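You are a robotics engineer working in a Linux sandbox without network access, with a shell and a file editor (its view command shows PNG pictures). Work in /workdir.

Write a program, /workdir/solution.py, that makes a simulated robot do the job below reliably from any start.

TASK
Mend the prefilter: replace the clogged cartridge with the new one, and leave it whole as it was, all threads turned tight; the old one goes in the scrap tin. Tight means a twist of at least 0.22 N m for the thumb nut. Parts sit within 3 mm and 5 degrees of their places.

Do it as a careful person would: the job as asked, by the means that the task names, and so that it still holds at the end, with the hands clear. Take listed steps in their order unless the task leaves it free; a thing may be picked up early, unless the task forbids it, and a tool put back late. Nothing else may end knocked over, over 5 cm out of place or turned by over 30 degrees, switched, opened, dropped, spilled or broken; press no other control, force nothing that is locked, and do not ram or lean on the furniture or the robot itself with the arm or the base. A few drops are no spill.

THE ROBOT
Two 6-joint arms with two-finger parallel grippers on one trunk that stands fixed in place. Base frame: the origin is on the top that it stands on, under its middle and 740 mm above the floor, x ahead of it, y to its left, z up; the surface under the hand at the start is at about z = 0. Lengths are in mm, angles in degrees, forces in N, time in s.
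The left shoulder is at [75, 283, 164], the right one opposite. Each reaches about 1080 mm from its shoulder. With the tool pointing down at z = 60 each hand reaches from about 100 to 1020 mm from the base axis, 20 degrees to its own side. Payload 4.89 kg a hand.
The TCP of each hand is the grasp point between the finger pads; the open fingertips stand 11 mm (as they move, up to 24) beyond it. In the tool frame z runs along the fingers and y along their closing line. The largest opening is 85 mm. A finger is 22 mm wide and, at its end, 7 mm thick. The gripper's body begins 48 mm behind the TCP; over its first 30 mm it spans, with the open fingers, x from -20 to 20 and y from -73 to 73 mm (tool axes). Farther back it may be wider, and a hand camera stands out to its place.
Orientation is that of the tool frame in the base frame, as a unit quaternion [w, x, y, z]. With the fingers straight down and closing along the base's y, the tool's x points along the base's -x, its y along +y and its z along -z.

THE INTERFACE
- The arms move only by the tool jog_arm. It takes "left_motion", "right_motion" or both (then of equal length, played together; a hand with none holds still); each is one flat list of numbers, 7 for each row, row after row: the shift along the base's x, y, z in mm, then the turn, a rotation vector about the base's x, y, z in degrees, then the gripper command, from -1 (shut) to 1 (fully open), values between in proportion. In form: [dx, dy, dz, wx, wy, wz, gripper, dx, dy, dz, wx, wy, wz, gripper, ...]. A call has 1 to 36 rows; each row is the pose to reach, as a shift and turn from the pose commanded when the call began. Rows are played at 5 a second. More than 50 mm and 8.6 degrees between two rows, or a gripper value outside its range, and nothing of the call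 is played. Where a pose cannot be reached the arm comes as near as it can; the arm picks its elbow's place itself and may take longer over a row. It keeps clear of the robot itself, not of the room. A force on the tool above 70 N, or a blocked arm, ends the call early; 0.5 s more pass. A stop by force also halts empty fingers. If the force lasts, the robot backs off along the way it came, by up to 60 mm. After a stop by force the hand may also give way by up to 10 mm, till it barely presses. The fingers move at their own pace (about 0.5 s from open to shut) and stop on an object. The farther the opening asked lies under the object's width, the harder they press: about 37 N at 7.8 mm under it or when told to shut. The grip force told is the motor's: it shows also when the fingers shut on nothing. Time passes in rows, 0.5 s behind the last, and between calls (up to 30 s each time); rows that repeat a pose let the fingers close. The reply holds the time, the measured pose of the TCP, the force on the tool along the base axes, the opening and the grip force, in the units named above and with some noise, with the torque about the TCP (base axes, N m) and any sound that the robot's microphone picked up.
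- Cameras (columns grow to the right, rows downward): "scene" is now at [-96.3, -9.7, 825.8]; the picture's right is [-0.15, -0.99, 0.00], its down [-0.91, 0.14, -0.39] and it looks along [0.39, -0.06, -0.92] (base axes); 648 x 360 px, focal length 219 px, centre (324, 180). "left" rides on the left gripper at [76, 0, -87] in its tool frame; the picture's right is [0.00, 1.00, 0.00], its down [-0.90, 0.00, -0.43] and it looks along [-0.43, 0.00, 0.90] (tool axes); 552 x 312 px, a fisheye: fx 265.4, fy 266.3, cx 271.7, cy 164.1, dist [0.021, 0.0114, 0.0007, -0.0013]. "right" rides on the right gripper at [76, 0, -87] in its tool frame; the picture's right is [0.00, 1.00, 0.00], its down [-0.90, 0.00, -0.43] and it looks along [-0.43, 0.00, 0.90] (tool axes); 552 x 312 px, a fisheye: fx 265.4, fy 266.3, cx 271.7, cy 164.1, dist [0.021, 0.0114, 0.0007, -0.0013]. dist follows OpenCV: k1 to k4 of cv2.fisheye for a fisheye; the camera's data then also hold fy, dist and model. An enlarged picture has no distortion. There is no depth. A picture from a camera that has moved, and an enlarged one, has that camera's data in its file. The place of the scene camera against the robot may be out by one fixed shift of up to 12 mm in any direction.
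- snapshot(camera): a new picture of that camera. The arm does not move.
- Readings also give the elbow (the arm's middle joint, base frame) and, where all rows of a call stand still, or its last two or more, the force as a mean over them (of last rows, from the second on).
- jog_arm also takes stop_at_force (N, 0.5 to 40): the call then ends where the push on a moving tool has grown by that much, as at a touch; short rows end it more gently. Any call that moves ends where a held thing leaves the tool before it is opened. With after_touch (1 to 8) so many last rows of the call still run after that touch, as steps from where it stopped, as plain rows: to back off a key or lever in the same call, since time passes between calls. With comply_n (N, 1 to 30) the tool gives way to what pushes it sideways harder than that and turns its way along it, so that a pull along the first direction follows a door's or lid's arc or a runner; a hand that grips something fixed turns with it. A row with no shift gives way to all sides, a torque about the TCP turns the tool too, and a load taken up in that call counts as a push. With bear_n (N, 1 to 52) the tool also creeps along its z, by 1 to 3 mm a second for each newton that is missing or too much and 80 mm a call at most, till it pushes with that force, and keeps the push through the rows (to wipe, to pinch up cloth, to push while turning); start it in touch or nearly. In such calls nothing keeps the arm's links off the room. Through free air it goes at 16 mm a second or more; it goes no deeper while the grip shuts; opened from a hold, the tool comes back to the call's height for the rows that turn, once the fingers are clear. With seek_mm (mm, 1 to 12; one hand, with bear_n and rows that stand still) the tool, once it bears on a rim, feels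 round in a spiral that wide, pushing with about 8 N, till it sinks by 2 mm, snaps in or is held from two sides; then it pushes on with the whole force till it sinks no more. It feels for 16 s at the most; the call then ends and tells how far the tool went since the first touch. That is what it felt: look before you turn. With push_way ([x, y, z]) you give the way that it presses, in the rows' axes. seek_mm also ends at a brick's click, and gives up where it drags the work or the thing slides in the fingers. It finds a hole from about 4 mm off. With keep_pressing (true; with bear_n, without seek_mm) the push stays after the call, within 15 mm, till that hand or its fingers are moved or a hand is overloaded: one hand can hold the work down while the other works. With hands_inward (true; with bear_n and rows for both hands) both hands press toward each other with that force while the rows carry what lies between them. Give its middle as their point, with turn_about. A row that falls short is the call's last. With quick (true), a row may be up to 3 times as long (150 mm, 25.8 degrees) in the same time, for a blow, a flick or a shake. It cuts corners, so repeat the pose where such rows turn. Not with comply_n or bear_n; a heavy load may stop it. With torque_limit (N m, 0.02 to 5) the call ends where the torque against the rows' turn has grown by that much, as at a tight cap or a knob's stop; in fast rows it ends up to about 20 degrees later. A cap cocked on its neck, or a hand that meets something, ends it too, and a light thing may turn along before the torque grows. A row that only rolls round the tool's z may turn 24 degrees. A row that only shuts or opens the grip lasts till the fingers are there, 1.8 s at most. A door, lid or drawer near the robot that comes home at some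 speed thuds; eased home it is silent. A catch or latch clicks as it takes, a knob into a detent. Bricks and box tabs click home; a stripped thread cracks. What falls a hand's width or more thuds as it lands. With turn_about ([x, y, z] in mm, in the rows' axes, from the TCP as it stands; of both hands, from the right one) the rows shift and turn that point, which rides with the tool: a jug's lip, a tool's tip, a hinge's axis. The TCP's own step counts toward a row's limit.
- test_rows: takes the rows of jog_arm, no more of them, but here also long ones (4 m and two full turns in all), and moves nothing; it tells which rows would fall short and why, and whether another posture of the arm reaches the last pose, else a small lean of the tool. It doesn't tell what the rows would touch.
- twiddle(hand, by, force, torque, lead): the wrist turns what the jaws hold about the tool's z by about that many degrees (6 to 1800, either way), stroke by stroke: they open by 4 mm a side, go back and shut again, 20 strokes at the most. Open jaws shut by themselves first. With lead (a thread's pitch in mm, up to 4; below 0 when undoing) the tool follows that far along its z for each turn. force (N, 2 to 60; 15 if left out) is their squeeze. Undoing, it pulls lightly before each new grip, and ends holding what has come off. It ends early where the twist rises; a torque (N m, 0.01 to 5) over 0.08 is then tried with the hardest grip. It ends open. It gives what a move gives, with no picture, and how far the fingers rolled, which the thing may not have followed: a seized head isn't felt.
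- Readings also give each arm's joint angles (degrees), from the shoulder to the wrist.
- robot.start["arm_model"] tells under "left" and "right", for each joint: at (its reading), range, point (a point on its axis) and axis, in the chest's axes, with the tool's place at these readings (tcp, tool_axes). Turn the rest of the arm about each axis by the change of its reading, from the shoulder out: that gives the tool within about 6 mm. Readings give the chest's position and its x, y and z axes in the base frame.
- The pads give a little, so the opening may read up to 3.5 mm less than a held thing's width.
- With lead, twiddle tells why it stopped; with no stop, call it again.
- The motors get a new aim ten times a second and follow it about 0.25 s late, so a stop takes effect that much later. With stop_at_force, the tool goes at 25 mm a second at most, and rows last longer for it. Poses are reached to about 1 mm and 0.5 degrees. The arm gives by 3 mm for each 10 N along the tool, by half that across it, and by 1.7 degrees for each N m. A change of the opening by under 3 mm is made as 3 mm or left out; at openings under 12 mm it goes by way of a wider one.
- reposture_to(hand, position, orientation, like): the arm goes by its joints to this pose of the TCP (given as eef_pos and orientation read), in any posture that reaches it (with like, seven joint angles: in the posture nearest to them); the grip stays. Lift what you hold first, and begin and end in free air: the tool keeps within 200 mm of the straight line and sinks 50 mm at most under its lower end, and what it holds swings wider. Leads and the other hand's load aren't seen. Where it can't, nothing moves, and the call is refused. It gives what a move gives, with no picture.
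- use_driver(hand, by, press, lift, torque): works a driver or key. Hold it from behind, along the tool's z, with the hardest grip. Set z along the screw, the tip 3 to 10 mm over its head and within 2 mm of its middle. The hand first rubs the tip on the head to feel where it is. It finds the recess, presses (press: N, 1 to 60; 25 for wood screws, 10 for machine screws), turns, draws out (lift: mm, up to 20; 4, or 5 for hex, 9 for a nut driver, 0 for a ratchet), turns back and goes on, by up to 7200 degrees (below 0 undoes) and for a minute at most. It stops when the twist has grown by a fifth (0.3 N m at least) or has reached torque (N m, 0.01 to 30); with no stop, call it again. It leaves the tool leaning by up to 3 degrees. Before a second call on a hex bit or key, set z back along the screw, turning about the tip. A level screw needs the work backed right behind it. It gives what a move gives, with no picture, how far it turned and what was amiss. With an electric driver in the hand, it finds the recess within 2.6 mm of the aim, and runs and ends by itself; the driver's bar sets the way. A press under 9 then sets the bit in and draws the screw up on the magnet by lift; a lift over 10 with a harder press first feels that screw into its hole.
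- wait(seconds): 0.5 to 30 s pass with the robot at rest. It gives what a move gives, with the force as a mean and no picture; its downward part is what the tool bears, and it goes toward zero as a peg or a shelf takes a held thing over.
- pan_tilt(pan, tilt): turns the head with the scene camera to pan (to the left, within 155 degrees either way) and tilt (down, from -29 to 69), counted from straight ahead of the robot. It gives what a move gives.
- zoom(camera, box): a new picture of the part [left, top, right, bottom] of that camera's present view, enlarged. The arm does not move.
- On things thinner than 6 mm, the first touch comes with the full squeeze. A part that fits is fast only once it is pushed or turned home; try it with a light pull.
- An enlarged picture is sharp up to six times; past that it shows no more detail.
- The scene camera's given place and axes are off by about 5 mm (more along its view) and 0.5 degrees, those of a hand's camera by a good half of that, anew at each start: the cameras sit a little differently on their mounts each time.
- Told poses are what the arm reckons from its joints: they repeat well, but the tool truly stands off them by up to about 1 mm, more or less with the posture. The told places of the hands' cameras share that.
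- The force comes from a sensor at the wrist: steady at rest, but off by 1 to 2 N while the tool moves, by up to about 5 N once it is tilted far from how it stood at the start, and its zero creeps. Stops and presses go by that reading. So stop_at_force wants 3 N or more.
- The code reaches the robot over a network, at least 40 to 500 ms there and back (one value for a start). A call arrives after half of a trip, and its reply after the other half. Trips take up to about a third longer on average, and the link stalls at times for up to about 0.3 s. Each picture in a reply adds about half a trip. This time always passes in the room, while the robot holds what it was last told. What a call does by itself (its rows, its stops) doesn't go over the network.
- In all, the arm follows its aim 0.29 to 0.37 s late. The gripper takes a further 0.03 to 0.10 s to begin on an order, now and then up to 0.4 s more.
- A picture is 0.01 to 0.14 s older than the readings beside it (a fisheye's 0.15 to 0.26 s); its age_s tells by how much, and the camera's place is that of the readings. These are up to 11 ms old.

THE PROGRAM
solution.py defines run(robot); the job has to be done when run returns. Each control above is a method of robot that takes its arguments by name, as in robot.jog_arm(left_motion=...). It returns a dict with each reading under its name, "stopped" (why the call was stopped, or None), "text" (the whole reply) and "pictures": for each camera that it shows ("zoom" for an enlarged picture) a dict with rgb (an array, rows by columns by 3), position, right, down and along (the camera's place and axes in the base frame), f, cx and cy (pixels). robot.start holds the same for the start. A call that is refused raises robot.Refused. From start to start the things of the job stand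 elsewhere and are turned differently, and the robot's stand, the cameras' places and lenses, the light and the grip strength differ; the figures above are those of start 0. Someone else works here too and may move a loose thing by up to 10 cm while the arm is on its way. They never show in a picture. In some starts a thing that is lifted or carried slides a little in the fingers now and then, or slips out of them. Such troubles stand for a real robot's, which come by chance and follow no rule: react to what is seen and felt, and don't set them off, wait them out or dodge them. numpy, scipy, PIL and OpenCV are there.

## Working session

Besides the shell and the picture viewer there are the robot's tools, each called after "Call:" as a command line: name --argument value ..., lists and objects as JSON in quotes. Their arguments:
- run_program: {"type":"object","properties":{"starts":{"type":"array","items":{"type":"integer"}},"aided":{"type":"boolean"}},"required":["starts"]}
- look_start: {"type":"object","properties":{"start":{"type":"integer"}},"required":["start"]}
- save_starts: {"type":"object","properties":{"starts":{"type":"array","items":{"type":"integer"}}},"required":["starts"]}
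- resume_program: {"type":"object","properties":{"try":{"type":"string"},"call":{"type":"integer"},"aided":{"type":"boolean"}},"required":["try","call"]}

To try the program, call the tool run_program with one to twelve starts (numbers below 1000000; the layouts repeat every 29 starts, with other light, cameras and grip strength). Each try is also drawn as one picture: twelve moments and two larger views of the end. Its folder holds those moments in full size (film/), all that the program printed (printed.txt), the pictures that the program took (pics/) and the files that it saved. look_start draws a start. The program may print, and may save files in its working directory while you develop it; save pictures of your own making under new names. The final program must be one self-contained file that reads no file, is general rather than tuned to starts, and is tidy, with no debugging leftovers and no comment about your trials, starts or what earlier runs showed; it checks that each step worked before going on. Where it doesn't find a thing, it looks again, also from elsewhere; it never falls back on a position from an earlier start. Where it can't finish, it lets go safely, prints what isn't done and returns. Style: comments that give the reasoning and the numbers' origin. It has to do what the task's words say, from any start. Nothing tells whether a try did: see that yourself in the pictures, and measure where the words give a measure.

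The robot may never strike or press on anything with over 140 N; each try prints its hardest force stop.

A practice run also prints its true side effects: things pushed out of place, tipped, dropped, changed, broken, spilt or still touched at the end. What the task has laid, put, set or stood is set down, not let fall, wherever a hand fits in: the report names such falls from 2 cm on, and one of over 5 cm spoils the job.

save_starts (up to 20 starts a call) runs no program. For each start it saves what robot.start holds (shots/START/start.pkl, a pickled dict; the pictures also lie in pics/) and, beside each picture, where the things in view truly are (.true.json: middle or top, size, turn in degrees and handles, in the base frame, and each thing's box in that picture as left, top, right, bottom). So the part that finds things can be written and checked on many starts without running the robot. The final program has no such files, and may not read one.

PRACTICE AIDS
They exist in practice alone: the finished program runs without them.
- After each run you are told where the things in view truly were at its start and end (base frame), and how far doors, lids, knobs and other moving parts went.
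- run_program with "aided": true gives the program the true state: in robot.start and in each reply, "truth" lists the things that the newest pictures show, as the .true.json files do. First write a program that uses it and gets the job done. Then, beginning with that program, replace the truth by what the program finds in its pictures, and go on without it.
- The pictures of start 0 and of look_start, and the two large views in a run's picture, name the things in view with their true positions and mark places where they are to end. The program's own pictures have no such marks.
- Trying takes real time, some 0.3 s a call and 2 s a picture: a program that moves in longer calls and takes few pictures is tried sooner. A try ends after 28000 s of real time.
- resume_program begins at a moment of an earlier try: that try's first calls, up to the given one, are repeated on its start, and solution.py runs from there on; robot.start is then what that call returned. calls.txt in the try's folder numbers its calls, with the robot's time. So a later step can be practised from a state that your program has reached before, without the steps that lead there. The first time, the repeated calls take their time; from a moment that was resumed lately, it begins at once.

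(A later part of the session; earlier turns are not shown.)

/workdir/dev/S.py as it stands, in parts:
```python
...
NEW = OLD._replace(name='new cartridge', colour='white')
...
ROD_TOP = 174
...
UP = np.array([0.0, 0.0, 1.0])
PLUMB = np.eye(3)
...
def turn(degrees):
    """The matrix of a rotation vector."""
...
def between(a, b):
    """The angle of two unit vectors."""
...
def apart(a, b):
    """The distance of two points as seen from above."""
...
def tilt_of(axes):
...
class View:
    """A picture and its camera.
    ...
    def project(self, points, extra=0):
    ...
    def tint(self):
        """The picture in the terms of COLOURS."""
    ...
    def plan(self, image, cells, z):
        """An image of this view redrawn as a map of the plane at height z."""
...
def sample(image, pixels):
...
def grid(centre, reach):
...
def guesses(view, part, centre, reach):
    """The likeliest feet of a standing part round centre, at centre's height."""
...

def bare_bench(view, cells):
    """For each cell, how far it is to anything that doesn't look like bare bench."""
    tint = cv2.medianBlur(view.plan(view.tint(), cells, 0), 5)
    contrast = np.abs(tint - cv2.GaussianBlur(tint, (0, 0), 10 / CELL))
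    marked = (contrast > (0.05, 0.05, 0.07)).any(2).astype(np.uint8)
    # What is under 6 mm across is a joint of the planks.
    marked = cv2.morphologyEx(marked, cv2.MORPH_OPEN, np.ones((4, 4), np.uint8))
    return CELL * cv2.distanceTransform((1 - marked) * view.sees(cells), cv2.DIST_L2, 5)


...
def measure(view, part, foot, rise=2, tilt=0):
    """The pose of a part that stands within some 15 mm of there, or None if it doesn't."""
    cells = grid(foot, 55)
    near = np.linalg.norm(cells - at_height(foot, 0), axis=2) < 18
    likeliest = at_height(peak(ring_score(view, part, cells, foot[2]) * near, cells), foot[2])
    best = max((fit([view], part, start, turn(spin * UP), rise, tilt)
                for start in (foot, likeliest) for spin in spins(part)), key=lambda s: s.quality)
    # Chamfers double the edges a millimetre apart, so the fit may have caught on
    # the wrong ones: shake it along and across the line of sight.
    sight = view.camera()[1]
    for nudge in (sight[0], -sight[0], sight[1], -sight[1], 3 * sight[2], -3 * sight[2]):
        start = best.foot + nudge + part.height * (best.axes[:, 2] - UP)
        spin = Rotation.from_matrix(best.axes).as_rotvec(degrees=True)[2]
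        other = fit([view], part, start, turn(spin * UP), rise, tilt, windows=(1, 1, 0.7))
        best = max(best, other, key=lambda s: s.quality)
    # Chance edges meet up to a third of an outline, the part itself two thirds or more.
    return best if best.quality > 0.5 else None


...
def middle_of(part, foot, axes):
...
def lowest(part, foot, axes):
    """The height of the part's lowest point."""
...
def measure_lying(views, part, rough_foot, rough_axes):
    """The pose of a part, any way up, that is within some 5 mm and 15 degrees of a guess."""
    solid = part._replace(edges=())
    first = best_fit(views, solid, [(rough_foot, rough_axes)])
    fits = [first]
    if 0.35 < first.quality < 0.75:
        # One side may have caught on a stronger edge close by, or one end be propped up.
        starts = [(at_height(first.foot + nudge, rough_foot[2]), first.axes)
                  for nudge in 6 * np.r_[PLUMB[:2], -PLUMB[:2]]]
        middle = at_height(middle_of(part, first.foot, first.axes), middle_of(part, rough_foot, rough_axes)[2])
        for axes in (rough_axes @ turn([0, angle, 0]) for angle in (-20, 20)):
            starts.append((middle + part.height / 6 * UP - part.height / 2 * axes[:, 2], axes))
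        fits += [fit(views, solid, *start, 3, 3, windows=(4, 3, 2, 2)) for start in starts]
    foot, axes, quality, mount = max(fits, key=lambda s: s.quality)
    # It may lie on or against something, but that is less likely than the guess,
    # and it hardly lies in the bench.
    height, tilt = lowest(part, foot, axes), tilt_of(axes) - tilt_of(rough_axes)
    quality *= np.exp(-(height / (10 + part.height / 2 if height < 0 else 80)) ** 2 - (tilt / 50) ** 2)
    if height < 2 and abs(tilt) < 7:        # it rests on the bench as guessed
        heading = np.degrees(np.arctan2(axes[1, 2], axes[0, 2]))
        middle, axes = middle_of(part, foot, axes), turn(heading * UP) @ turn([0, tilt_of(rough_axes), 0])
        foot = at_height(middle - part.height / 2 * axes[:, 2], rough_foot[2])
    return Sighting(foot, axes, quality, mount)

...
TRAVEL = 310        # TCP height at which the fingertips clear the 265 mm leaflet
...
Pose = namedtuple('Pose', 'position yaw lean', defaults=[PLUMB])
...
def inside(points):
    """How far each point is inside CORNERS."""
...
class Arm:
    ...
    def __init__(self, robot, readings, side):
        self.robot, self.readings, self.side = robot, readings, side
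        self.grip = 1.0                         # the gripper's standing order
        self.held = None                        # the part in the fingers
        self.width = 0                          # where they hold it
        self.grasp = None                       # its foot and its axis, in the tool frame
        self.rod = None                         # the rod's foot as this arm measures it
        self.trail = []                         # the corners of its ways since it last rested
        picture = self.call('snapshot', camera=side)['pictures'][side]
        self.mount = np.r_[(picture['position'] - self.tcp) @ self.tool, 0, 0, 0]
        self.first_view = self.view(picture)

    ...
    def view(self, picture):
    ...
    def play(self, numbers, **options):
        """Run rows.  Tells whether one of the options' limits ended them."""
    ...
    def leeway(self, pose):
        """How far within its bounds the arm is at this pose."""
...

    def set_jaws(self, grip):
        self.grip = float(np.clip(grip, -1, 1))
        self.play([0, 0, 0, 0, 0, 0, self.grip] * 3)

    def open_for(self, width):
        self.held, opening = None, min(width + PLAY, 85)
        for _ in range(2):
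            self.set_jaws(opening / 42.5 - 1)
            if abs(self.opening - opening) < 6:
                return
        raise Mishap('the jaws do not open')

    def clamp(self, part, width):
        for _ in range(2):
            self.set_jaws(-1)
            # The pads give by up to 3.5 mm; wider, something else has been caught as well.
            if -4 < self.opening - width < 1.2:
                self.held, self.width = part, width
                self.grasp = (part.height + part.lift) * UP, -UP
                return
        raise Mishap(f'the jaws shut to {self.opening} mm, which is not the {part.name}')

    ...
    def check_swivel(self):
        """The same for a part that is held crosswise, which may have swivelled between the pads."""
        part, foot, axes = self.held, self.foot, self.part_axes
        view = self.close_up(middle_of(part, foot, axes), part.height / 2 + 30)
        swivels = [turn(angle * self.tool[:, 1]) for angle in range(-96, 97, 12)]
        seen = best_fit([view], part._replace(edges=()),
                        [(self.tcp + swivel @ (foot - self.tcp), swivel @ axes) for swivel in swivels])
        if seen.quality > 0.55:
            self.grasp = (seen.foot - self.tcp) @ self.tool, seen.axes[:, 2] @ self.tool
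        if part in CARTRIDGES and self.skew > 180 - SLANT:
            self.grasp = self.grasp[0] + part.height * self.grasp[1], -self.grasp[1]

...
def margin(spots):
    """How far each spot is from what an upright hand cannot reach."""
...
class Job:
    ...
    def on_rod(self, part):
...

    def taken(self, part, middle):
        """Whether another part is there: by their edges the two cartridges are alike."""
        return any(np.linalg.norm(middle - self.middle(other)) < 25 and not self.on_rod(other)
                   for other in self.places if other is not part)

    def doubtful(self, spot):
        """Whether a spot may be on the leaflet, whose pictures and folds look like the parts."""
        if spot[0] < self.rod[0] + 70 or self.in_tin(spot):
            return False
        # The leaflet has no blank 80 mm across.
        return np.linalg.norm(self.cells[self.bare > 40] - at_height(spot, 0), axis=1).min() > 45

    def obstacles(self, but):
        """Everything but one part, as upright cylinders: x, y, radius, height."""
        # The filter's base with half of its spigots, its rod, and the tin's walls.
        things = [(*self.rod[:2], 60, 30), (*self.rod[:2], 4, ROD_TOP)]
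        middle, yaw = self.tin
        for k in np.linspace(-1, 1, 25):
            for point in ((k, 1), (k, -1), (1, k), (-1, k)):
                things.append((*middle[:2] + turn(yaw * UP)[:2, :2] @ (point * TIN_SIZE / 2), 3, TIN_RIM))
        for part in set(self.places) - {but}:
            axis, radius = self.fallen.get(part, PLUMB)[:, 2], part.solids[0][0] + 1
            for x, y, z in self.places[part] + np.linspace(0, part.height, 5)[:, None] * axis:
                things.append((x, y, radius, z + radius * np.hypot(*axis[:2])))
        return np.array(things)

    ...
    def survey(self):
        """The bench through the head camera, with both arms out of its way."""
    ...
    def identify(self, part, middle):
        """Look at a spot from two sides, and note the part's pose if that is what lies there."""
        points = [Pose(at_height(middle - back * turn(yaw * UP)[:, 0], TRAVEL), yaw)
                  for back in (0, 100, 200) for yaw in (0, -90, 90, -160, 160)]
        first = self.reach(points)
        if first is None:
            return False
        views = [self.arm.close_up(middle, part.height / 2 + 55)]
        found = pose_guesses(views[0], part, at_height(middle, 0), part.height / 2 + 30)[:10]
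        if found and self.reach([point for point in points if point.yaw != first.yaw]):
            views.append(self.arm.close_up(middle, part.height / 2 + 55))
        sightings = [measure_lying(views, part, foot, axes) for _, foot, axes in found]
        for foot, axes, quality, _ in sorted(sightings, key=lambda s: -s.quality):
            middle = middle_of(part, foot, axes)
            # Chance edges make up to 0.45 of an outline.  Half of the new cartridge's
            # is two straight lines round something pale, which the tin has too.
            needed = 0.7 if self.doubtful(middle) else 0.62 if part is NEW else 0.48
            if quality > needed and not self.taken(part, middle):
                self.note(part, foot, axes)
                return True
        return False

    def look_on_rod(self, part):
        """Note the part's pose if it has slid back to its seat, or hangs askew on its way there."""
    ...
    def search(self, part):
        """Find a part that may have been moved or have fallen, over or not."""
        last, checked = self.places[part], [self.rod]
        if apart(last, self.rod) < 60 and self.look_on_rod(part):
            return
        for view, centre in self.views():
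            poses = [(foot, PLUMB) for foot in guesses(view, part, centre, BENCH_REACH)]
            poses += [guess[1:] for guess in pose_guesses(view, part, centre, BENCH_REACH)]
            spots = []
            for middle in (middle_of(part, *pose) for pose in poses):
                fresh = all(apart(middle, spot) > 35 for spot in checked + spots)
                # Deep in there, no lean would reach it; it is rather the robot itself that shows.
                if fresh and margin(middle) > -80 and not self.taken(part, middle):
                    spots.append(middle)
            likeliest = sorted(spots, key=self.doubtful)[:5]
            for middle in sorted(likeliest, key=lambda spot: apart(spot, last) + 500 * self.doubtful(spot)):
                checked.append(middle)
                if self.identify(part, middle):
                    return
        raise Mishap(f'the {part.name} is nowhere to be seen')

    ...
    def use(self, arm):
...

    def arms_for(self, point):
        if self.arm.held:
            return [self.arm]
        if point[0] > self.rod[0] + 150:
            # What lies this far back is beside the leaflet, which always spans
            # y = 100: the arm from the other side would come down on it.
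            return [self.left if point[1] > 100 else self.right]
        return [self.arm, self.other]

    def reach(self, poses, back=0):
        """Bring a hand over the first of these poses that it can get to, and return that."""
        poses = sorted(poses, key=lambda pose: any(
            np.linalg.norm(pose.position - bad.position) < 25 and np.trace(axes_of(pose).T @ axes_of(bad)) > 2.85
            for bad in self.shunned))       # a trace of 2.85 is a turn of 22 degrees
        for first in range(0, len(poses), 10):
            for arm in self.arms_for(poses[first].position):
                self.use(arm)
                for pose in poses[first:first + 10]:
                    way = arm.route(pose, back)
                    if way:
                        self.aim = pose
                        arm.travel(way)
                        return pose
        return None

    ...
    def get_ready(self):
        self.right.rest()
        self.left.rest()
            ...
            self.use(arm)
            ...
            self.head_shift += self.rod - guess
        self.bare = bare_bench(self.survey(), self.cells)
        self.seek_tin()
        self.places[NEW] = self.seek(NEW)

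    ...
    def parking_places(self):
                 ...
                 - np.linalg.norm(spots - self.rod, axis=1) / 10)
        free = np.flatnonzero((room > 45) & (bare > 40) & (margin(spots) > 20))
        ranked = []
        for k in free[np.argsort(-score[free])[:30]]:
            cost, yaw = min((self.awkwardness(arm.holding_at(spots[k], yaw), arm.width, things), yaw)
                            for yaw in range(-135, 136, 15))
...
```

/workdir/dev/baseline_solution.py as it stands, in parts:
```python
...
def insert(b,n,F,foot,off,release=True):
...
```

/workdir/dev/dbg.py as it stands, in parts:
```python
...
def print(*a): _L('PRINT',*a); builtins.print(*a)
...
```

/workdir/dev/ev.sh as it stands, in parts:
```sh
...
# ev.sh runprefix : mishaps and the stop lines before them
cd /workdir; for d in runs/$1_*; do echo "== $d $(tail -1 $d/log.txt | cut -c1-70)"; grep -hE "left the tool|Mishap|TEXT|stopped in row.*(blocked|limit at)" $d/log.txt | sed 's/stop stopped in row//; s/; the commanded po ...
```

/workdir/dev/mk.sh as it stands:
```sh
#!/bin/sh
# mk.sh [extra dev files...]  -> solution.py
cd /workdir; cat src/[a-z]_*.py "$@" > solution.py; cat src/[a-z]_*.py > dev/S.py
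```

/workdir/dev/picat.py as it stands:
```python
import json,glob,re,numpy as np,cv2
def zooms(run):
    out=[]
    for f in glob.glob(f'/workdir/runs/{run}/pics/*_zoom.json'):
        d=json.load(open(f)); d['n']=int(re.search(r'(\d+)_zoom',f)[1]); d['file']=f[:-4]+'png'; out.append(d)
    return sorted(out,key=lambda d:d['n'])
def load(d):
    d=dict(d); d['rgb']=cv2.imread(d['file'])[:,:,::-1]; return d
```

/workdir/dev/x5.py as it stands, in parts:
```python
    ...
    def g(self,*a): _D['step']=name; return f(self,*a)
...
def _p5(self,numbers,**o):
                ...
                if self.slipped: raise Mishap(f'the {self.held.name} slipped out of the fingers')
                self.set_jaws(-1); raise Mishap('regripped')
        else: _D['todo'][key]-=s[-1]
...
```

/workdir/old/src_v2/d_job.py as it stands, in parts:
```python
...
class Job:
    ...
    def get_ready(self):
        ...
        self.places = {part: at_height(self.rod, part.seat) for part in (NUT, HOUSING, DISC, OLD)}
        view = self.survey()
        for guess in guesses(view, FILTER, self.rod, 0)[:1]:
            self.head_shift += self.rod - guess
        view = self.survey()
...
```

```bash
cd /workdir && f() { sed 's/  */ /g; s/stopped in row//; s/; the commanded pose is now.*one//; s/(the readings are from after the stop)//' | cut -c1-${1:-190}; }; grep -m1 -B8 -A4 "passed its limit" runs/037_start230/log.txt | f 230; grep -h "swivel mid" runs/03[0-7]*/log.txt | sed 's/.*tilt/tilt/' | awk '{print $2,$4,$6,$NF}' | sort -k3 -n | tr '\n' ';' | cut -c1-1500
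```

```text
[647 #332] identify left thumb nut [307.5 112. 11. ]
[655 #333] reach left P([307.5 112. 310. ] yaw 0 lean 0) 0 of 15
[659 #335] reach left P([307.5 112. 310. ] yaw -90 lean 0) 0 of 12
[659 #336] identified True | [310.1 110. 10.1] t8 q0.83 | [309.8 109.3 11. ] t13 q0.49 | [309.2 109.4 11.1] t13 q0.48 ([310.0, 111.0, 11.0], 0.0, -104.0, 0)
[659 #336] grip_askew left thumb nut
[665 #337] reach left P([307.8 113.9 28.3] yaw -68 lean 15) 0 of 66
[678 #341] stop {'stop_at_force': 10} [307.4 115.6 35.8] yaw -67.8 [0.2, -0.1, 2.2] 
[678 #341] clamp left thumb nut 37.6
[680 #342] stop  1 (left hand): the force on the tool passed its limit at 77 N ; the commanded pose is now the mea {} [306.9 116.2 39.6] yaw -67.9 [0.1, 2.6, 2.4] 
[684 #344] PRINT Mishap: the left arm was stopped:  1 (left hand): the force on the tool passed its limit at 77 N .
[684 #344] SAVED 378
[684 #344] free_hand left
[686 #345] fasten left
79 79 0.41 161);39 79 0.47 160);40 79 0.51 160);106 156 0.57 91);117 129 0.60 92);45 90 0.60 45);44 89 0.61 46);44 89 0.63 135);45 90 0.64 45);89 89 0.65 90);89 89 0.66 90);89 89 0.66 90);90 90 0.67 90);45 89 0.69 45);90 100 0.70 90);90 90 0.71 91);44 89 0.72 135);45 90 0.73 45);90 90 0.73 90);45 89 0.75 45);89 89 0.75 90);38 103 0.78 39);90 94 0.78 90);47 94 0.79 47);50 100 0.79 50);89 89 0.79 90);90 91 0.79 89);45 90 0.82 46);46 91 0.85 134);176 176 0.86 179);90 175 0.86 92);90 90 0.86 90);176 176 0.87 180);90 176 0.87 92);89 176 0.88 92);90 175 0.88 92);175 175 0.89 180);176 176 0.89 180);48 95 0.89 47);90 175 0.89 92);90 95 0.89 90);91 175 0.89 93);175 175 0.90 180);176 176 0.90 180);176 176 0.92 180);
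```

```bash
cd /workdir && python3 - <<'E'
from dev.sub import *
# spigots
sub(B,"""def bare_bench(view, cells):""","""def find_spigots(view, rod):
    \"\"\"The direction of the base's two brass spigots, the yellowest line through it.\"\"\"
    ways = np.array([turn(bearing * UP)[:, 0] for bearing in range(0, 180, 3)])
    points = rod + 13 * UP + np.r_[-80:-49:2, 50:81:2][:, None, None] * ways
    return ways[sample(view.tint()[..., 1], view.project(points)).sum(0).argmin()]


def bare_bench(view, cells):""")
sub(D,"""        # The filter's base with half of its spigots, its rod, and the tin's walls.
        things = [(*self.rod[:2], 60, 30), (*self.rod[:2], 4, ROD_TOP)]
""","""        # The filter's base, its screw tabs, its rod and its spigots; then the tin's walls.
        things = [(*self.rod[:2], radius, height) for radius, height in ((46, 34), (66, 6), (4, ROD_TOP))]
        things += [(*(self.rod + k * self.spigots)[:2], 7, 20) for k in np.linspace(-82, 82, 25)]
""")
sub(D,"""        self.rod = None
        self.tin = None ""","""        self.rod = None
        self.spigots = None         # their direction
        self.tin = None """)
sub(D,"""        self.bare = bare_bench(self.survey(), self.cells)
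""","""        view = self.survey()
        self.spigots, self.bare = find_spigots(view, self.rod), bare_bench(view, self.cells)
""")
# jaws
sub(C,"""    def set_jaws(self, grip):
        self.grip = float(np.clip(grip, -1, 1))
        self.play([0, 0, 0, 0, 0, 0, self.grip] * 3)
""","""    def set_jaws(self, *openings):
        grips = [max(opening / 42.5 - 1, -1) for opening in openings]
        self.grip = grips[-1]
        self.play([float(number) for grip in grips + [self.grip] * 2 for number in (0, 0, 0, 0, 0, 0, grip)])
""")
sub(C,"self.set_jaws(opening / 42.5 - 1)","self.set_jaws(opening)")
sub(C,"""            self.set_jaws(-1)
""","""            # By steps, so that a finger which meets something else does so gently.
            self.set_jaws(*np.arange(self.opening - 5, width - 3, -5)[-6:], 0)
""")
sub(C,"grips = [max(opening / 42.5 - 1, -1) for opening in openings]","grips = [opening / 42.5 - 1 for opening in openings]")
sub(C,"""        if seen.quality > 0.55:
            self.grasp""","""        # The further from where it was, the better the fit has to be.
        if seen.quality > 0.55 + min(between(seen.axes[:, 2], axes[:, 2]), 30) / 250:
            self.grasp""")
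sub(B,"abs(tilt) < 7: ","abs(tilt) < 8: ")
# false sightings
sub(D,"""    def taken(self, part, middle):
        \"\"\"Whether another part is there: by their edges the two cartridges are alike.\"\"\"
        return any(np.linalg.norm(middle - self.middle(other)) < 25 and not self.on_rod(other)
                   for other in self.places if other is not part)
""","""    def taken(self, part, middle):
        \"\"\"Whether another part is there: by their edges the two cartridges are alike.\"\"\"
        return any(np.linalg.norm(middle - self.middle(other)) < 25 and not self.on_rod(other)
                   for other in self.places if other is not part)

    def possible(self, part, foot, axes):
        \"\"\"Whether the part can be there.  The filter's base and the robot itself look like parts too.\"\"\"
        middle = middle_of(part, foot, axes)
        in_base = apart(middle, self.rod) < 45 and lowest(part, foot, axes) < 15
        # More than 80 mm in, no lean of the hand would reach it anyway.
        return inside(middle) > 0 and margin(middle) > -80 and not in_base and not self.taken(part, middle)
""")
sub(D,"""            middle = middle_of(part, foot, axes)
            # Chance edges""","""            # Chance edges""")
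sub(D,"""            needed = 0.7 if self.doubtful(middle) else 0.62 if part is NEW else 0.48
            if quality > needed and not self.taken(part, middle):
""","""            needed = 0.7 if self.doubtful(middle_of(part, foot, axes)) else 0.62 if part is NEW else 0.48
            if quality > needed and self.possible(part, foot, axes):
""")
sub(D,"""        last, checked = self.places[part], [self.rod]
        if apart(last, self.rod) < 60 and self.look_on_rod(part):
            return
""","""        last, checked = self.middle(part), [self.rod]
        if apart(last, self.rod) < 60 and self.look_on_rod(part):
            return
        if tilt_of(self.fallen.get(part, PLUMB)) > 5 and self.identify(part, last):
            return          # it still lies where it was seen
""")
sub(D,"""                # Deep in there, no lean would reach it; it is rather the robot itself that shows.
                if fresh and margin(middle) > -80 and not self.taken(part, middle):
""","""                if fresh and inside(middle) > 0 and margin(middle) > -80 and not self.taken(part, middle):
""")
# parking
sub(D,"""    def arms_for(self, point):
        if self.arm.held:
            return [self.arm]
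        if point[0] > self.rod[0] + 150:
            # What lies this far back is beside the leaflet, which always spans
            # y = 100: the arm from the other side would come down on it.
            return [self.left if point[1] > 100 else self.right]
        return [self.arm, self.other]

""","""    def suits(self, arm, point):
        \"\"\"Far back is beside the leaflet, and the arm from the other side would come down on that.\"\"\"
        return point[0] < self.rod[0] + 150 or (point[1] > self.rod[1]) == (arm is self.left)

""")
sub(D,"""            for arm in self.arms_for(poses[first].position):
                self.use(arm)
""","""            suited = [arm for arm in (self.arm, self.other) if self.suits(arm, poses[first].position)]
            for arm in [self.arm] if self.arm.held else suited:
                self.use(arm)
""")
sub(D,"""        free = np.flatnonzero((room > 45) & (bare > 40) & (margin(spots) > 20))
        ranked = []
        for k in free[np.argsort(-score[free])[:30]]:
""","""        # Before the filter there is no leaflet: what doesn't look bare there is light and shade.
        free = (room > 45) & ((bare > 40) | (spots[:, 0] < self.rod[0] + 30)) & (margin(spots) > 20)
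        best = [k for k in np.argsort(-score)
                if free[k] and self.suits(arm, spots[k]) and arm.leeway(Pose(spots[k] + TRAVEL * UP, 0)) > 5]
        ranked = []
        for k in best[:30]:
""")
E
sed -i 's/self.set_jaws(-1); raise/self.set_jaws(0); raise/' dev/x5.py; dev/mk.sh dev/dbg.py; python3 - <<'E'
import sys,glob; sys.path.insert(0,'dev')
from picat import *
import S,re
for run in sorted(glob.glob('runs/03[457]_*')):
    run=run[5:]; z=[d for d in zooms(run) if d['position'][2]>700]
    rod=np.array([float(x) for x in re.findall(r'rod \[(.*?)\]',open(f'runs/{run}/log.txt').read())[1].split()])
    d=load(z[2]); v=S.View(d); g=S.guesses(v,S.FILTER,rod,0); d['position']=d['position']+rod-g[0]
    w=S.find_spigots(S.View(d),rod); print(round(np.degrees(np.arctan2(w[1],w[0]))),end=' ')
# spigot size
d={d['n']:d for d in zooms('032_start150')}[363]; v=S.View(load(d)); c=S.grid(np.array([340.,119.5]),99)
cv2.imwrite('/tmp/m.png',cv2.resize(np.hstack([v.plan(v.picture['rgb'].copy(),c,z) for z in (5,13,30)])[:,:,::-1],None,fx=3,fy=3))
E
```

```text
90 90 90 93 90 93 87 90 90 90 90 90 90 90 90 90 90 90 90 93 90 90 90 93 90 90 93 90 90 90 90 90 90 87 90 90 
```

View /tmp/m.png

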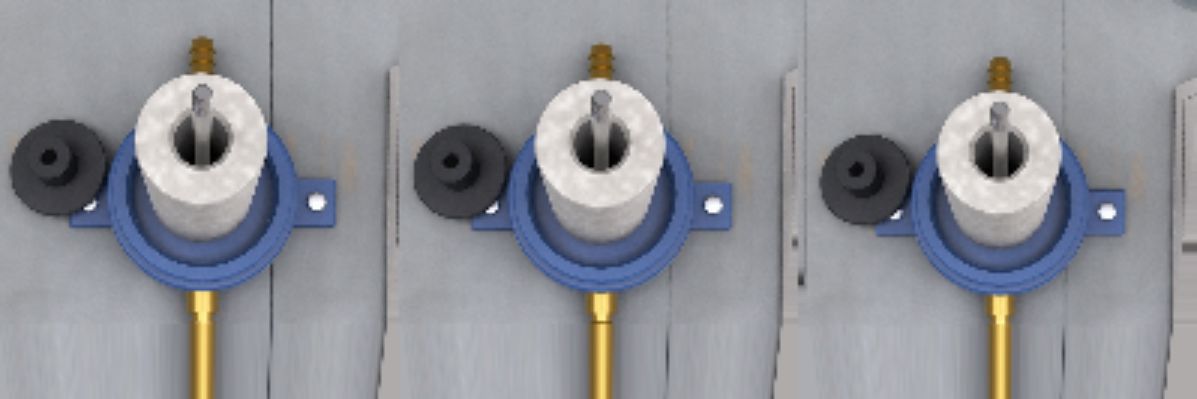

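```bash
cd /workdir && wc -l src/*.py && cat dev/mk.sh && cat dev/c5.py && ls runs | tail -5
```

```text
  107 src/a_head.py
  405 src/b_vision.py
  376 src/c_arm.py
  829 src/d_job.py
 1717 total
#!/bin/sh
# mk.sh [extra dev files...]  -> solution.py
cd /workdir; cat src/[a-z]_*.py "$@" > solution.py; cat src/[a-z]_*.py > dev/S.py
_SEED=2; _N=2; _SPAN=(150,450)
037_start231
037_start232
037_start233
037_start234
037_start235
```

```bash
cd /workdir && cat src/a_head.py src/b_vision.py | head -420
```

```text
"""Mend the rainwater prefilter.

The filter is a stack on a threaded rod that stands in a base screwed to the
bench: cartridge, sealing disc, housing, thumb nut.  The program takes the
stack apart, stands the parts on free bench, puts the clogged cartridge in the
scrap tin, builds the stack up again round the new one and tightens the nut.

The head camera finds things roughly.  Each hand camera is calibrated on the
filter itself and then measures every part before it is gripped, while it is
held and after it is put down.  Whatever is let go is first felt to stand.

Lengths are in mm, angles in degrees, forces in N and twists in N m, in the
base frame unless a comment says otherwise.
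"""
from collections import namedtuple
from copy import copy
from itertools import product

import cv2
import numpy as np
from scipy.optimize import least_squares
from scipy.spatial.transform import Rotation

# ---------------------------------------------------------------- the things

# Every part is round about its own z, with z = 0 at its foot.  The sizes are
# the parts' own, as measured in close-up pictures.
#   face    inner radius, outer radius and height of a ring of plain colour
#   solids  the cylinders it is made of, the widest first: radius, bottom, top
#           and the depth of the nut's six lobes
#   bore    radius of the hole in its foot
#   edges   what shows sharply from above: radius, height, which half, lobes
#   seat    height of the foot over the bench when the part is fitted
#   lift    height of the TCP over the part's top in the grip: the fingertips
#           reach 22 past the TCP and must stop short of the next shoulder
#   width   what the jaws read when they hold it
#   rests   how it can come to rest: tilt, and height of the foot over the bench
Part = namedtuple('Part', 'name colour height face solids bore edges seat lift width rests')

NUT = Part('thumb nut', 'red', 22, (0, 15, 21), ((17.6, 12, 21, 1.25), (9, 0.5, 12, 0)), 4.3,
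           ((17.45, 20.9, 'far', 1.25), (17.7, 13.8, 'near', 1.25)),
           162, 6, 37.6, ((0, 0), (51, 6.5), (90, 19), (180, 22)))
HOUSING = Part('housing', 'blue', 136, (19, 31, 121), ((33, 0, 121, 0), (18, 121, 135.5, 0)), 0,
               ((33, 118, 'near', 0), (32.9, 121.1, 'far', 0), (17.2, 136, 'all', 0),
                (4.55, 136, 'all', 0)), 26, 10, 36.1, ((0, 0), (90, 33)))
DISC = Part('sealing disc', 'black', 18, (7, 23, 3), ((25, 0, 3, 0), (11, 3, 17.5, 0)), 5.6,
            ((24.9, -0.3, 'near', 0), (25, 2.8, 'far', 0), (10.2, 17.8, 'all', 0),
             (4.55, 17.8, 'all', 0)), 121, 12, 22.0, ((0, 0), (136, 20), (180, 18)))
OLD = Part('clogged cartridge', 'brown', 95, (13, 22, 95), ((23.7, 0, 95, 0),), 0,
           ((23.2, 95, 'all', 0), (9.5, 93, 'all', 0), (24, 95, 'flanks', 0)),
           26, 7, 47.9, ((0, 0), (90, 24)))
NEW = OLD._replace(name='new cartridge', colour='white')
CARTRIDGES = OLD, NEW                    # their two ends are alike: either may be the foot
# The whole filter as it shows from above: the nut's head over the housing's cap.
FILTER = Part('prefilter', 'red', 184, (0, 15, 183), ((17.6, 147, 183, 1.25),), 0,
              ((17.45, 182.9, 'far', 1.25), (17.7, 175.8, 'near', 1.25),
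               (33, 144, 'near', 0), (32.9, 147.1, 'far', 0)), 0, 0, 0, ())

ROD_TOP = 174
PITCH = 1.0                              # the rod is M6
TIN_RIM, TIN_FLOOR = 35, 4               # heights
TIN_SIZE = np.array([146, 116])          # between the middles of its walls

# Colours against the grey bench, which cancels the light's and the camera's
# cast: log(red / green), log(blue / green), log brightness, and how far each
# strays between light and shade.
COLOURS = {'red': ((0.68, -0.04, -0.16), (0.25, 0.2, 1.0)),
           'blue': ((-0.2, 0.31, -0.3), (0.13, 0.15, 0.8)),
           'brown': ((0.3, -0.23, -0.47), (0.12, 0.12, 0.8)),
           'black': ((0.0, 0.04, -0.65), (0.1, 0.1, 0.4)),
           'white': ((0.03, -0.04, 0.3), (0.1, 0.1, 0.6))}

UP = np.array([0.0, 0.0, 1.0])
PLUMB = np.eye(3)


class Mishap(Exception):
    """A step went wrong in a way that a fresh look and another go may mend."""


def turn(degrees):
    """The matrix of a rotation vector."""
    return Rotation.from_rotvec(degrees, degrees=True).as_matrix()


def swing(start, end):
    """The matrix of the shortest turn from one direction to another."""
    return Rotation.align_vectors([end], [start])[0].as_matrix()


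def between(a, b):
    """The angle of two unit vectors."""
    return float(np.degrees(np.arccos(np.clip(a @ b, -1, 1))))


def at_height(point, z):
    return np.array([point[0], point[1], z], float)


def apart(a, b):
    """The distance of two points as seen from above."""
    return float(np.hypot(a[0] - b[0], a[1] - b[1]))


def tilt_of(axes):
    return between(axes[:, 2], UP)


# -------------------------------------------------------------------- seeing

CELL = 1.5      # grid of the plan views: about a pixel of an unenlarged picture

# foot and axes: the part's pose.  quality: the share of its edges that were
# found where the pose puts them.  mount: see View.
Sighting = namedtuple('Sighting', 'foot axes quality mount')


class View:
    """A picture and its camera.

    hand is (TCP, tool axes, opening) if the camera rides on a gripper.  mount
    is then the camera's place in the tool frame and its turn against the told
    axes.  Reckoning its place from the TCP, not from the picture's own data,
    puts what it sees in the very frame in which the hand is steered.
    """

    def __init__(self, picture, hand=None, mount=None):
        self.picture, self.hand, self.mount = picture, hand, mount
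        # Logarithms make an edge equally strong in light and in shade; the 12
        # keeps the grain of black areas from looking like edges.
        self.log = cv2.GaussianBlur(np.log(picture['rgb'].astype(np.float32) + 12), (0, 0), 0.8)

    def turned(self, axes):
        """This view of a world that is turned so that these axes stand upright."""
        view = copy(self)
        view.picture = {**self.picture, **{key: np.dot(self.picture[key], axes)
                                           for key in ('right', 'down', 'along')}}
        view.hand = self.hand[0] @ axes, axes.T @ self.hand[1], self.hand[2]
        return view

    def camera(self, extra=0):
        """The camera's place and axes, with extra added to the mount."""
        axes = np.array([self.picture[key] for key in ('right', 'down', 'along')], float)
        if self.hand is None:
            return np.array(self.picture['position'], float), axes
        (tcp, tool, _), mount = self.hand, self.mount + extra
        return tcp + tool @ mount[:3], axes @ turn(tool @ mount[3:]).T

    def project(self, points, extra=0):
        eye, axes = self.camera(extra)
        lens = self.picture
        x, y, z = np.moveaxis((points - eye) @ axes.T, -1, 0)
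        if lens.get('model') == 'fisheye':
            radius = np.hypot(x, y) + 1e-9
            angle = np.arctan2(radius, z)
            scale = angle * np.polyval([*lens['dist'][::-1], 1], angle ** 2) / radius
        else:
            scale = 1 / np.maximum(z, 1e-3)
        return np.stack([lens['f'] * x * scale + lens['cx'],
                         lens.get('fy', lens['f']) * y * scale + lens['cy']], -1)

    def sees(self, points, extra=0):
        """Which points lie in the picture and not behind a finger."""
        pixels = self.project(points, extra)
        rows, columns = self.log.shape[:2]
        seen = (pixels > 3).all(-1) & (pixels < (columns - 4, rows - 4)).all(-1)
        if self.hand is None:
            return seen
        # The fingers fill |x| < 13, z < 24 of the tool frame outside the opening.
        tcp, tool, opening = self.hand
        eye = (self.camera(extra)[0] - tcp) @ tool
        x, y, z = np.moveaxis((points - tcp) @ tool - eye, -1, 0)
        x, z = np.minimum(x, -1e-6), np.maximum(z, 1e-6)
        enter = (13 - eye[0]) / x
        leave = np.minimum(np.minimum((-13 - eye[0]) / x, (24 - eye[2]) / z), 1)
        return seen & ~((enter < leave) & (np.abs(eye[1] + leave * y) > opening / 2 - 1.5))

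    def tint(self):
        """The picture in the terms of COLOURS."""
        # Bench makes up most of a hand's close-up, and most of a wide view's middle.
        rows, columns = self.log.shape[:2]
        middle = self.log[rows // 8:rows * 5 // 8, columns // 5:columns * 4 // 5]
        bench = self.log if self.hand and self.picture.get('model') != 'fisheye' else middle
        red, green, blue = np.moveaxis(self.log - np.median(bench, axis=(0, 1)), -1, 0)
        bright = (red + green + blue) / 3
        bleached = 1 + 1.5 * np.maximum(bright - 0.1, 0)    # sunlight washes colours out
        return np.dstack([(red - green) * bleached, (blue - green) * bleached, bright])

    def likeness(self, colour):
        mean, spread = COLOURS[colour]
        return np.exp(-0.5 * (((self.tint() - mean) / spread) ** 2).sum(2)).astype(np.float32)

    def plan(self, image, cells, z):
        """An image of this view redrawn as a map of the plane at height z."""
        return sample(image, self.project(cells + z * UP))

    def grain(self, cells, z):
        """Edge directions in that map, as doubled angles so that the sign drops out."""
        flat = self.plan(self.log, cells, z)
        slope = (cv2.Sobel(flat, -1, 1, 0) + 1j * cv2.Sobel(flat, -1, 0, 1)) / 8
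        square = (slope ** 2).sum(2)
        field = cv2.blur(np.dstack([square.real, square.imag, (abs(slope) ** 2).sum(2)]), (3, 3))
        # A step of 4 % a cell is well over the grain and counts half.
        return field[..., :2] / (field[..., 2:] + 0.04 ** 2) * self.sees(cells + z * UP)[..., None]


def sample(image, pixels):
    pixels = pixels.astype(np.float32)
    return cv2.remap(image, pixels[..., 0], pixels[..., 1], cv2.INTER_LINEAR,
                     borderMode=cv2.BORDER_REPLICATE)


def grid(centre, reach):
    steps = np.arange(-round(reach / CELL), round(reach / CELL) + 1) * CELL
    x, y = np.meshgrid(centre[0] + steps, centre[1] + steps)
    return np.dstack([x, y, 0 * x])


def correlate(image, kernel):
    return cv2.filter2D(image, -1, kernel, borderType=cv2.BORDER_CONSTANT)


def ring_mean(image, inner, outer):
    radius = np.linalg.norm(grid((0, 0), outer), axis=2)
    kernel = ((radius >= inner) & (radius <= outer)).astype(np.float32)
    return correlate(image, kernel / kernel.sum())


def rim_score(grain, points, normals):
    """For each cell, how much of this outline, centred there, runs along edges."""
    half = int(np.abs(points).max() / CELL) + 2
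    kernel = np.zeros((2 * half + 1, 2 * half + 1, 2), np.float32)
    columns, rows = (np.round(points / CELL).astype(int) + half).T
    np.add.at(kernel, (rows, columns), np.c_[np.cos(2 * normals), np.sin(2 * normals)])
    return sum(correlate(grain[..., k], kernel[..., k]) for k in (0, 1)) / len(points)


def box_score(grain, size, yaw, corner):
    """rim_score of a rectangle, leaving out its corners."""
    run = np.linspace(-1, 1, 30)
    length, width = np.asarray(size) / 2
    sides = [np.c_[run * (length - corner), np.full(30, s * width)] for s in (1, -1)]
    ends = [np.c_[np.full(30, s * length), run * (width - corner)] for s in (1, -1)]
    points = np.concatenate(sides + ends) @ turn(yaw * UP)[:2, :2].T
    return rim_score(grain, points, np.radians(np.repeat([90, 90, 0, 0], 30) + yaw))


def ring_score(view, part, cells, z):
    """For each cell, how well the part's larger rims show if its foot is there."""
    angles = np.radians(np.arange(0, 360, 3))
    circle = np.c_[np.cos(angles), np.sin(angles)]
    rims = [rim_score(view.grain(cells, z + height), radius * circle, angles)
            for radius, height, side, _ in part.edges if side in ('all', 'far') and radius > 8]
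    return np.prod(np.clip(rims, 0, 1), axis=0) ** (1 / len(rims))


def peak(score, cells):
    return cells[np.unravel_index(score.argmax(), score.shape)]


def guesses(view, part, centre, reach):
    """The likeliest feet of a standing part round centre, at centre's height."""
    cells, z = grid(centre, reach + 40), centre[2]
    inner, outer, height = part.face
    score = ring_mean(view.plan(view.likeness(part.colour), cells, z + height), inner, outer)
    score *= ring_score(view, part, cells, z)
    if part is FILTER:
        score *= np.sqrt(ring_mean(view.plan(view.likeness('blue'), cells, 147), 19, 31).clip(0))
    found = []
    while len(found) < 3 and score.max() > 0.12:        # bare bench stays under this
        found.append(at_height(peak(score, cells), z))
        score[np.linalg.norm(cells - peak(score, cells), axis=2) < 30] = 0
    return found


def find_tin(view, centre, reach):
    """The tin's middle, its yaw and the share of its rim that was seen."""
    cells = grid(centre, reach + 100)
    grain = view.grain(cells, TIN_RIM)
    best = None, 0, -1
    for yaw in range(0, 180, 4):
        score = box_score(grain, TIN_SIZE, yaw, corner=12)
        if score.max() > best[2]:
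            best = peak(score, cells), yaw, float(score.max())
    return best


def find_spigots(view, rod):
    """The direction of the base's two brass spigots, the yellowest line through it."""
    ways = np.array([turn(bearing * UP)[:, 0] for bearing in range(0, 180, 3)])
    points = rod + 13 * UP + np.r_[-80:-49:2, 50:81:2][:, None, None] * ways
    return ways[sample(view.tint()[..., 1], view.project(points)).sum(0).argmin()]


def bare_bench(view, cells):
    """For each cell, how far it is to anything that doesn't look like bare bench."""
    tint = cv2.medianBlur(view.plan(view.tint(), cells, 0), 5)
    contrast = np.abs(tint - cv2.GaussianBlur(tint, (0, 0), 10 / CELL))
    marked = (contrast > (0.05, 0.05, 0.07)).any(2).astype(np.uint8)
    # What is under 6 mm across is a joint of the planks.
    marked = cv2.morphologyEx(marked, cv2.MORPH_OPEN, np.ones((4, 4), np.uint8))
    return CELL * cv2.distanceTransform((1 - marked) * view.sees(cells), cv2.DIST_L2, 5)


def rim(eye, radius, height, side='all', lobe=0):
    """Points of a round edge, or of its near or far half, each with its direction."""
    angles = np.radians(np.arange(0, 360, 5 if radius > 8 else 10))
    radii = radius + lobe * np.cos(6 * angles)
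    edge = np.c_[radii * np.cos(angles), radii * np.sin(angles), np.full(len(radii), height)]
    way = np.roll(edge, -1, 0) - np.roll(edge, 1, 0)
    way /= np.linalg.norm(way, axis=1, keepdims=True)
    facing = np.cross(eye - edge, way)[:, 2] / np.linalg.norm(eye - edge, axis=1)
    return np.c_[edge, way][{'all': facing > -2, 'near': facing > 0.05, 'far': facing < -0.05}[side]]


def flanks(eye, radius, bottom, top, step):
    """The same for the two lines along which a cylinder's wall turns away from eye."""
    spread = np.arccos(min(1, radius / max(np.hypot(*eye[:2]), 1)))
    angles = np.arctan2(eye[1], eye[0]) + np.array([spread, -spread] if spread > 0.5 else [])
    return np.reshape([[radius * np.cos(angle), radius * np.sin(angle), z, *UP]
                       for angle in angles for z in np.arange(bottom + step, top - 2, step)], (-1, 6))


def outline(part, eye):
    """Points of the part's edges that show from eye, and their directions (part's frame)."""
    if part.edges and eye[2] - part.height > 0.7 * np.hypot(*eye[:2]):
        pieces = [flanks(eye, edge[0], 0, edge[1], 4.5) if edge[2] == 'flanks' else rim(eye, *edge)
                  for edge in part.edges]
    else:
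        pieces = [rim(eye, part.bore, 0)] if part.bore and eye[2] < 0 else []
        for radius, bottom, top, lobe in part.solids:
            pieces += [rim(eye, radius, bottom, lobe=lobe), rim(eye, radius, top, lobe=lobe)]
            pieces += [] if lobe else [flanks(eye, radius, bottom, top, 2)]
    points, ways = np.hsplit(np.concatenate(pieces), 2)
    rays = (eye - points) / np.linalg.norm(eye - points, axis=1, keepdims=True)
    x, y, z = (points + np.geomspace(3, 100, 24)[:, None, None] * rays).T
    hidden = np.any([(np.hypot(x, y) < radius - lobe - 0.3) & (z > bottom) & (z < top - 0.3)
                     for radius, bottom, top, lobe in part.solids], axis=(0, 2))
    return points[~hidden], ways[~hidden]


def match(view, part, foot, axes, extra, window):
    """Seek the picture's edge within about window of each point of the outline.

    Returns the points (part's frame), the pixels found, the edge normals in mm
    per pixel and a weight for each; None if next to nothing is in view.
    """
    eye = view.camera(extra)[0]
    local, ways = outline(part, (eye - foot) @ axes)
    seen = view.sees(foot + local @ axes.T, extra)
    if seen.sum() < max(20, len(seen) / 3):
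        return None
    local, ways = local[seen], ways[seen]
    pixels = view.project(foot + local @ axes.T, extra)
    along = view.project(foot + (local + 0.1 * ways) @ axes.T, extra) - pixels
    normals = along[:, ::-1] * (1, -1) / (np.linalg.norm(along, axis=1, keepdims=True) + 1e-9)
    mm_per_pixel = np.linalg.norm(foot + part.height * axes[:, 2] - eye) / view.picture['f']
    span = max(window / mm_per_pixel, 2)
    steps = np.arange(-np.ceil(span) - 1, np.ceil(span) + 1.1, 0.5)
    profile = sample(view.log, pixels[:, None] + steps[:, None] * normals[:, None])
    slope = np.linalg.norm(profile[:, 2:] - profile[:, :-2], axis=2)
    before, here, after, steps = slope[:, :-2], slope[:, 1:-1], slope[:, 2:], steps[2:-2]
    merit = ((here >= after) & (here > before)) * np.sqrt(here) * np.exp(-(steps / span) ** 2)
    best = np.arange(len(local)), merit.argmax(1)
    before, here, after = before[best], here[best], after[best]
    # The top of the parabola through three slopes, half a pixel apart.
    offset = steps[best[1]] + 0.25 * (before - after) / np.minimum(before - 2 * here + after, -1e-6)
    weights = (merit[best] > 0) * here ** 2 / (here ** 2 + 0.04 ** 2)
    return local, pixels + offset[:, None] * normals, normals * mm_per_pixel, weights


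def fit(views, part, foot, axes, rise, tilt=0, calibrate=False, windows=(3, 2, 1.5, 1, 0.7)):
    """Move the part's model from this pose till its outline lies on the pictures' edges.

    It slides and spins freely; rise and tilt tell how far it may be expected to
    be off in height and plumb.  With calibrate the camera's mount is fitted too,
    from the 3 mm and 0.3 degrees that the hand cameras are said to be off by.
    """
    lobed = len(spins(part)) > 1
    slack = np.r_[5, 5, rise, tilt, tilt, 30 * lobed, np.repeat([3.5, 0.35], 3) * calibrate]
    free, state = slack > 0, np.zeros(12)

    def pose():
        # It tilts about its top, where most of the edges are.
        now = axes @ turn(state[3:6])
        return foot + state[:3] + part.height * (axes[:, 2] - now[:, 2]), now

    def misses():
        origin, now = pose()
        return np.concatenate([
            ((view.project(origin + local @ now.T, state[6:]) - pixels) * normals).sum(1)
            for view, (local, pixels, normals, _) in matched])

    def cost(values):
        state[free] = values
        miss = misses() / (window / 4)
        # Cauchy's loss: stray edges, of shadows or print, count for little.
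        return np.r_[np.sign(miss) * np.sqrt(weights * np.log1p(miss ** 2)), values / slack[free]]

    for window in windows:
        matched = [(view, match(view, part, *pose(), state[6:], window)) for view in views]
        if any(found is None for _, found in matched):
            return Sighting(foot, axes, 0.0, views[0].mount)
        weights = np.concatenate([found[3] for _, found in matched])
        state[free] = least_squares(cost, state[free], x_scale=slack[free], max_nfev=12).x
    # An edge counts if it is within about a pixel, and under a chamfer's width, of its place.
    tolerance = max(0.43 * windows[-1], np.linalg.norm(matched[0][1][2][0]))
    quality = np.mean((weights > 0.4) * np.exp(-(misses() / tolerance) ** 2))
    return Sighting(*pose(), float(quality), views[0].mount + state[6:])


def measure(view, part, foot, rise=2, tilt=0):
    """The pose of a part that stands within some 15 mm of there, or None if it doesn't."""
    cells = grid(foot, 55)
    near = np.linalg.norm(cells - at_height(foot, 0), axis=2) < 18
    likeliest = at_height(peak(ring_score(view, part, cells, foot[2]) * near, cells), foot[2])
    best = max((fit([view], part, start, turn(spin * UP), rise, tilt)
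                for start in (foot, likeliest) for spin in spins(part)), key=lambda s: s.quality)
    # Chamfers double the edges a millimetre apart, so the fit may have caught on
    # the wrong ones: shake it along and across the line of sight.
```

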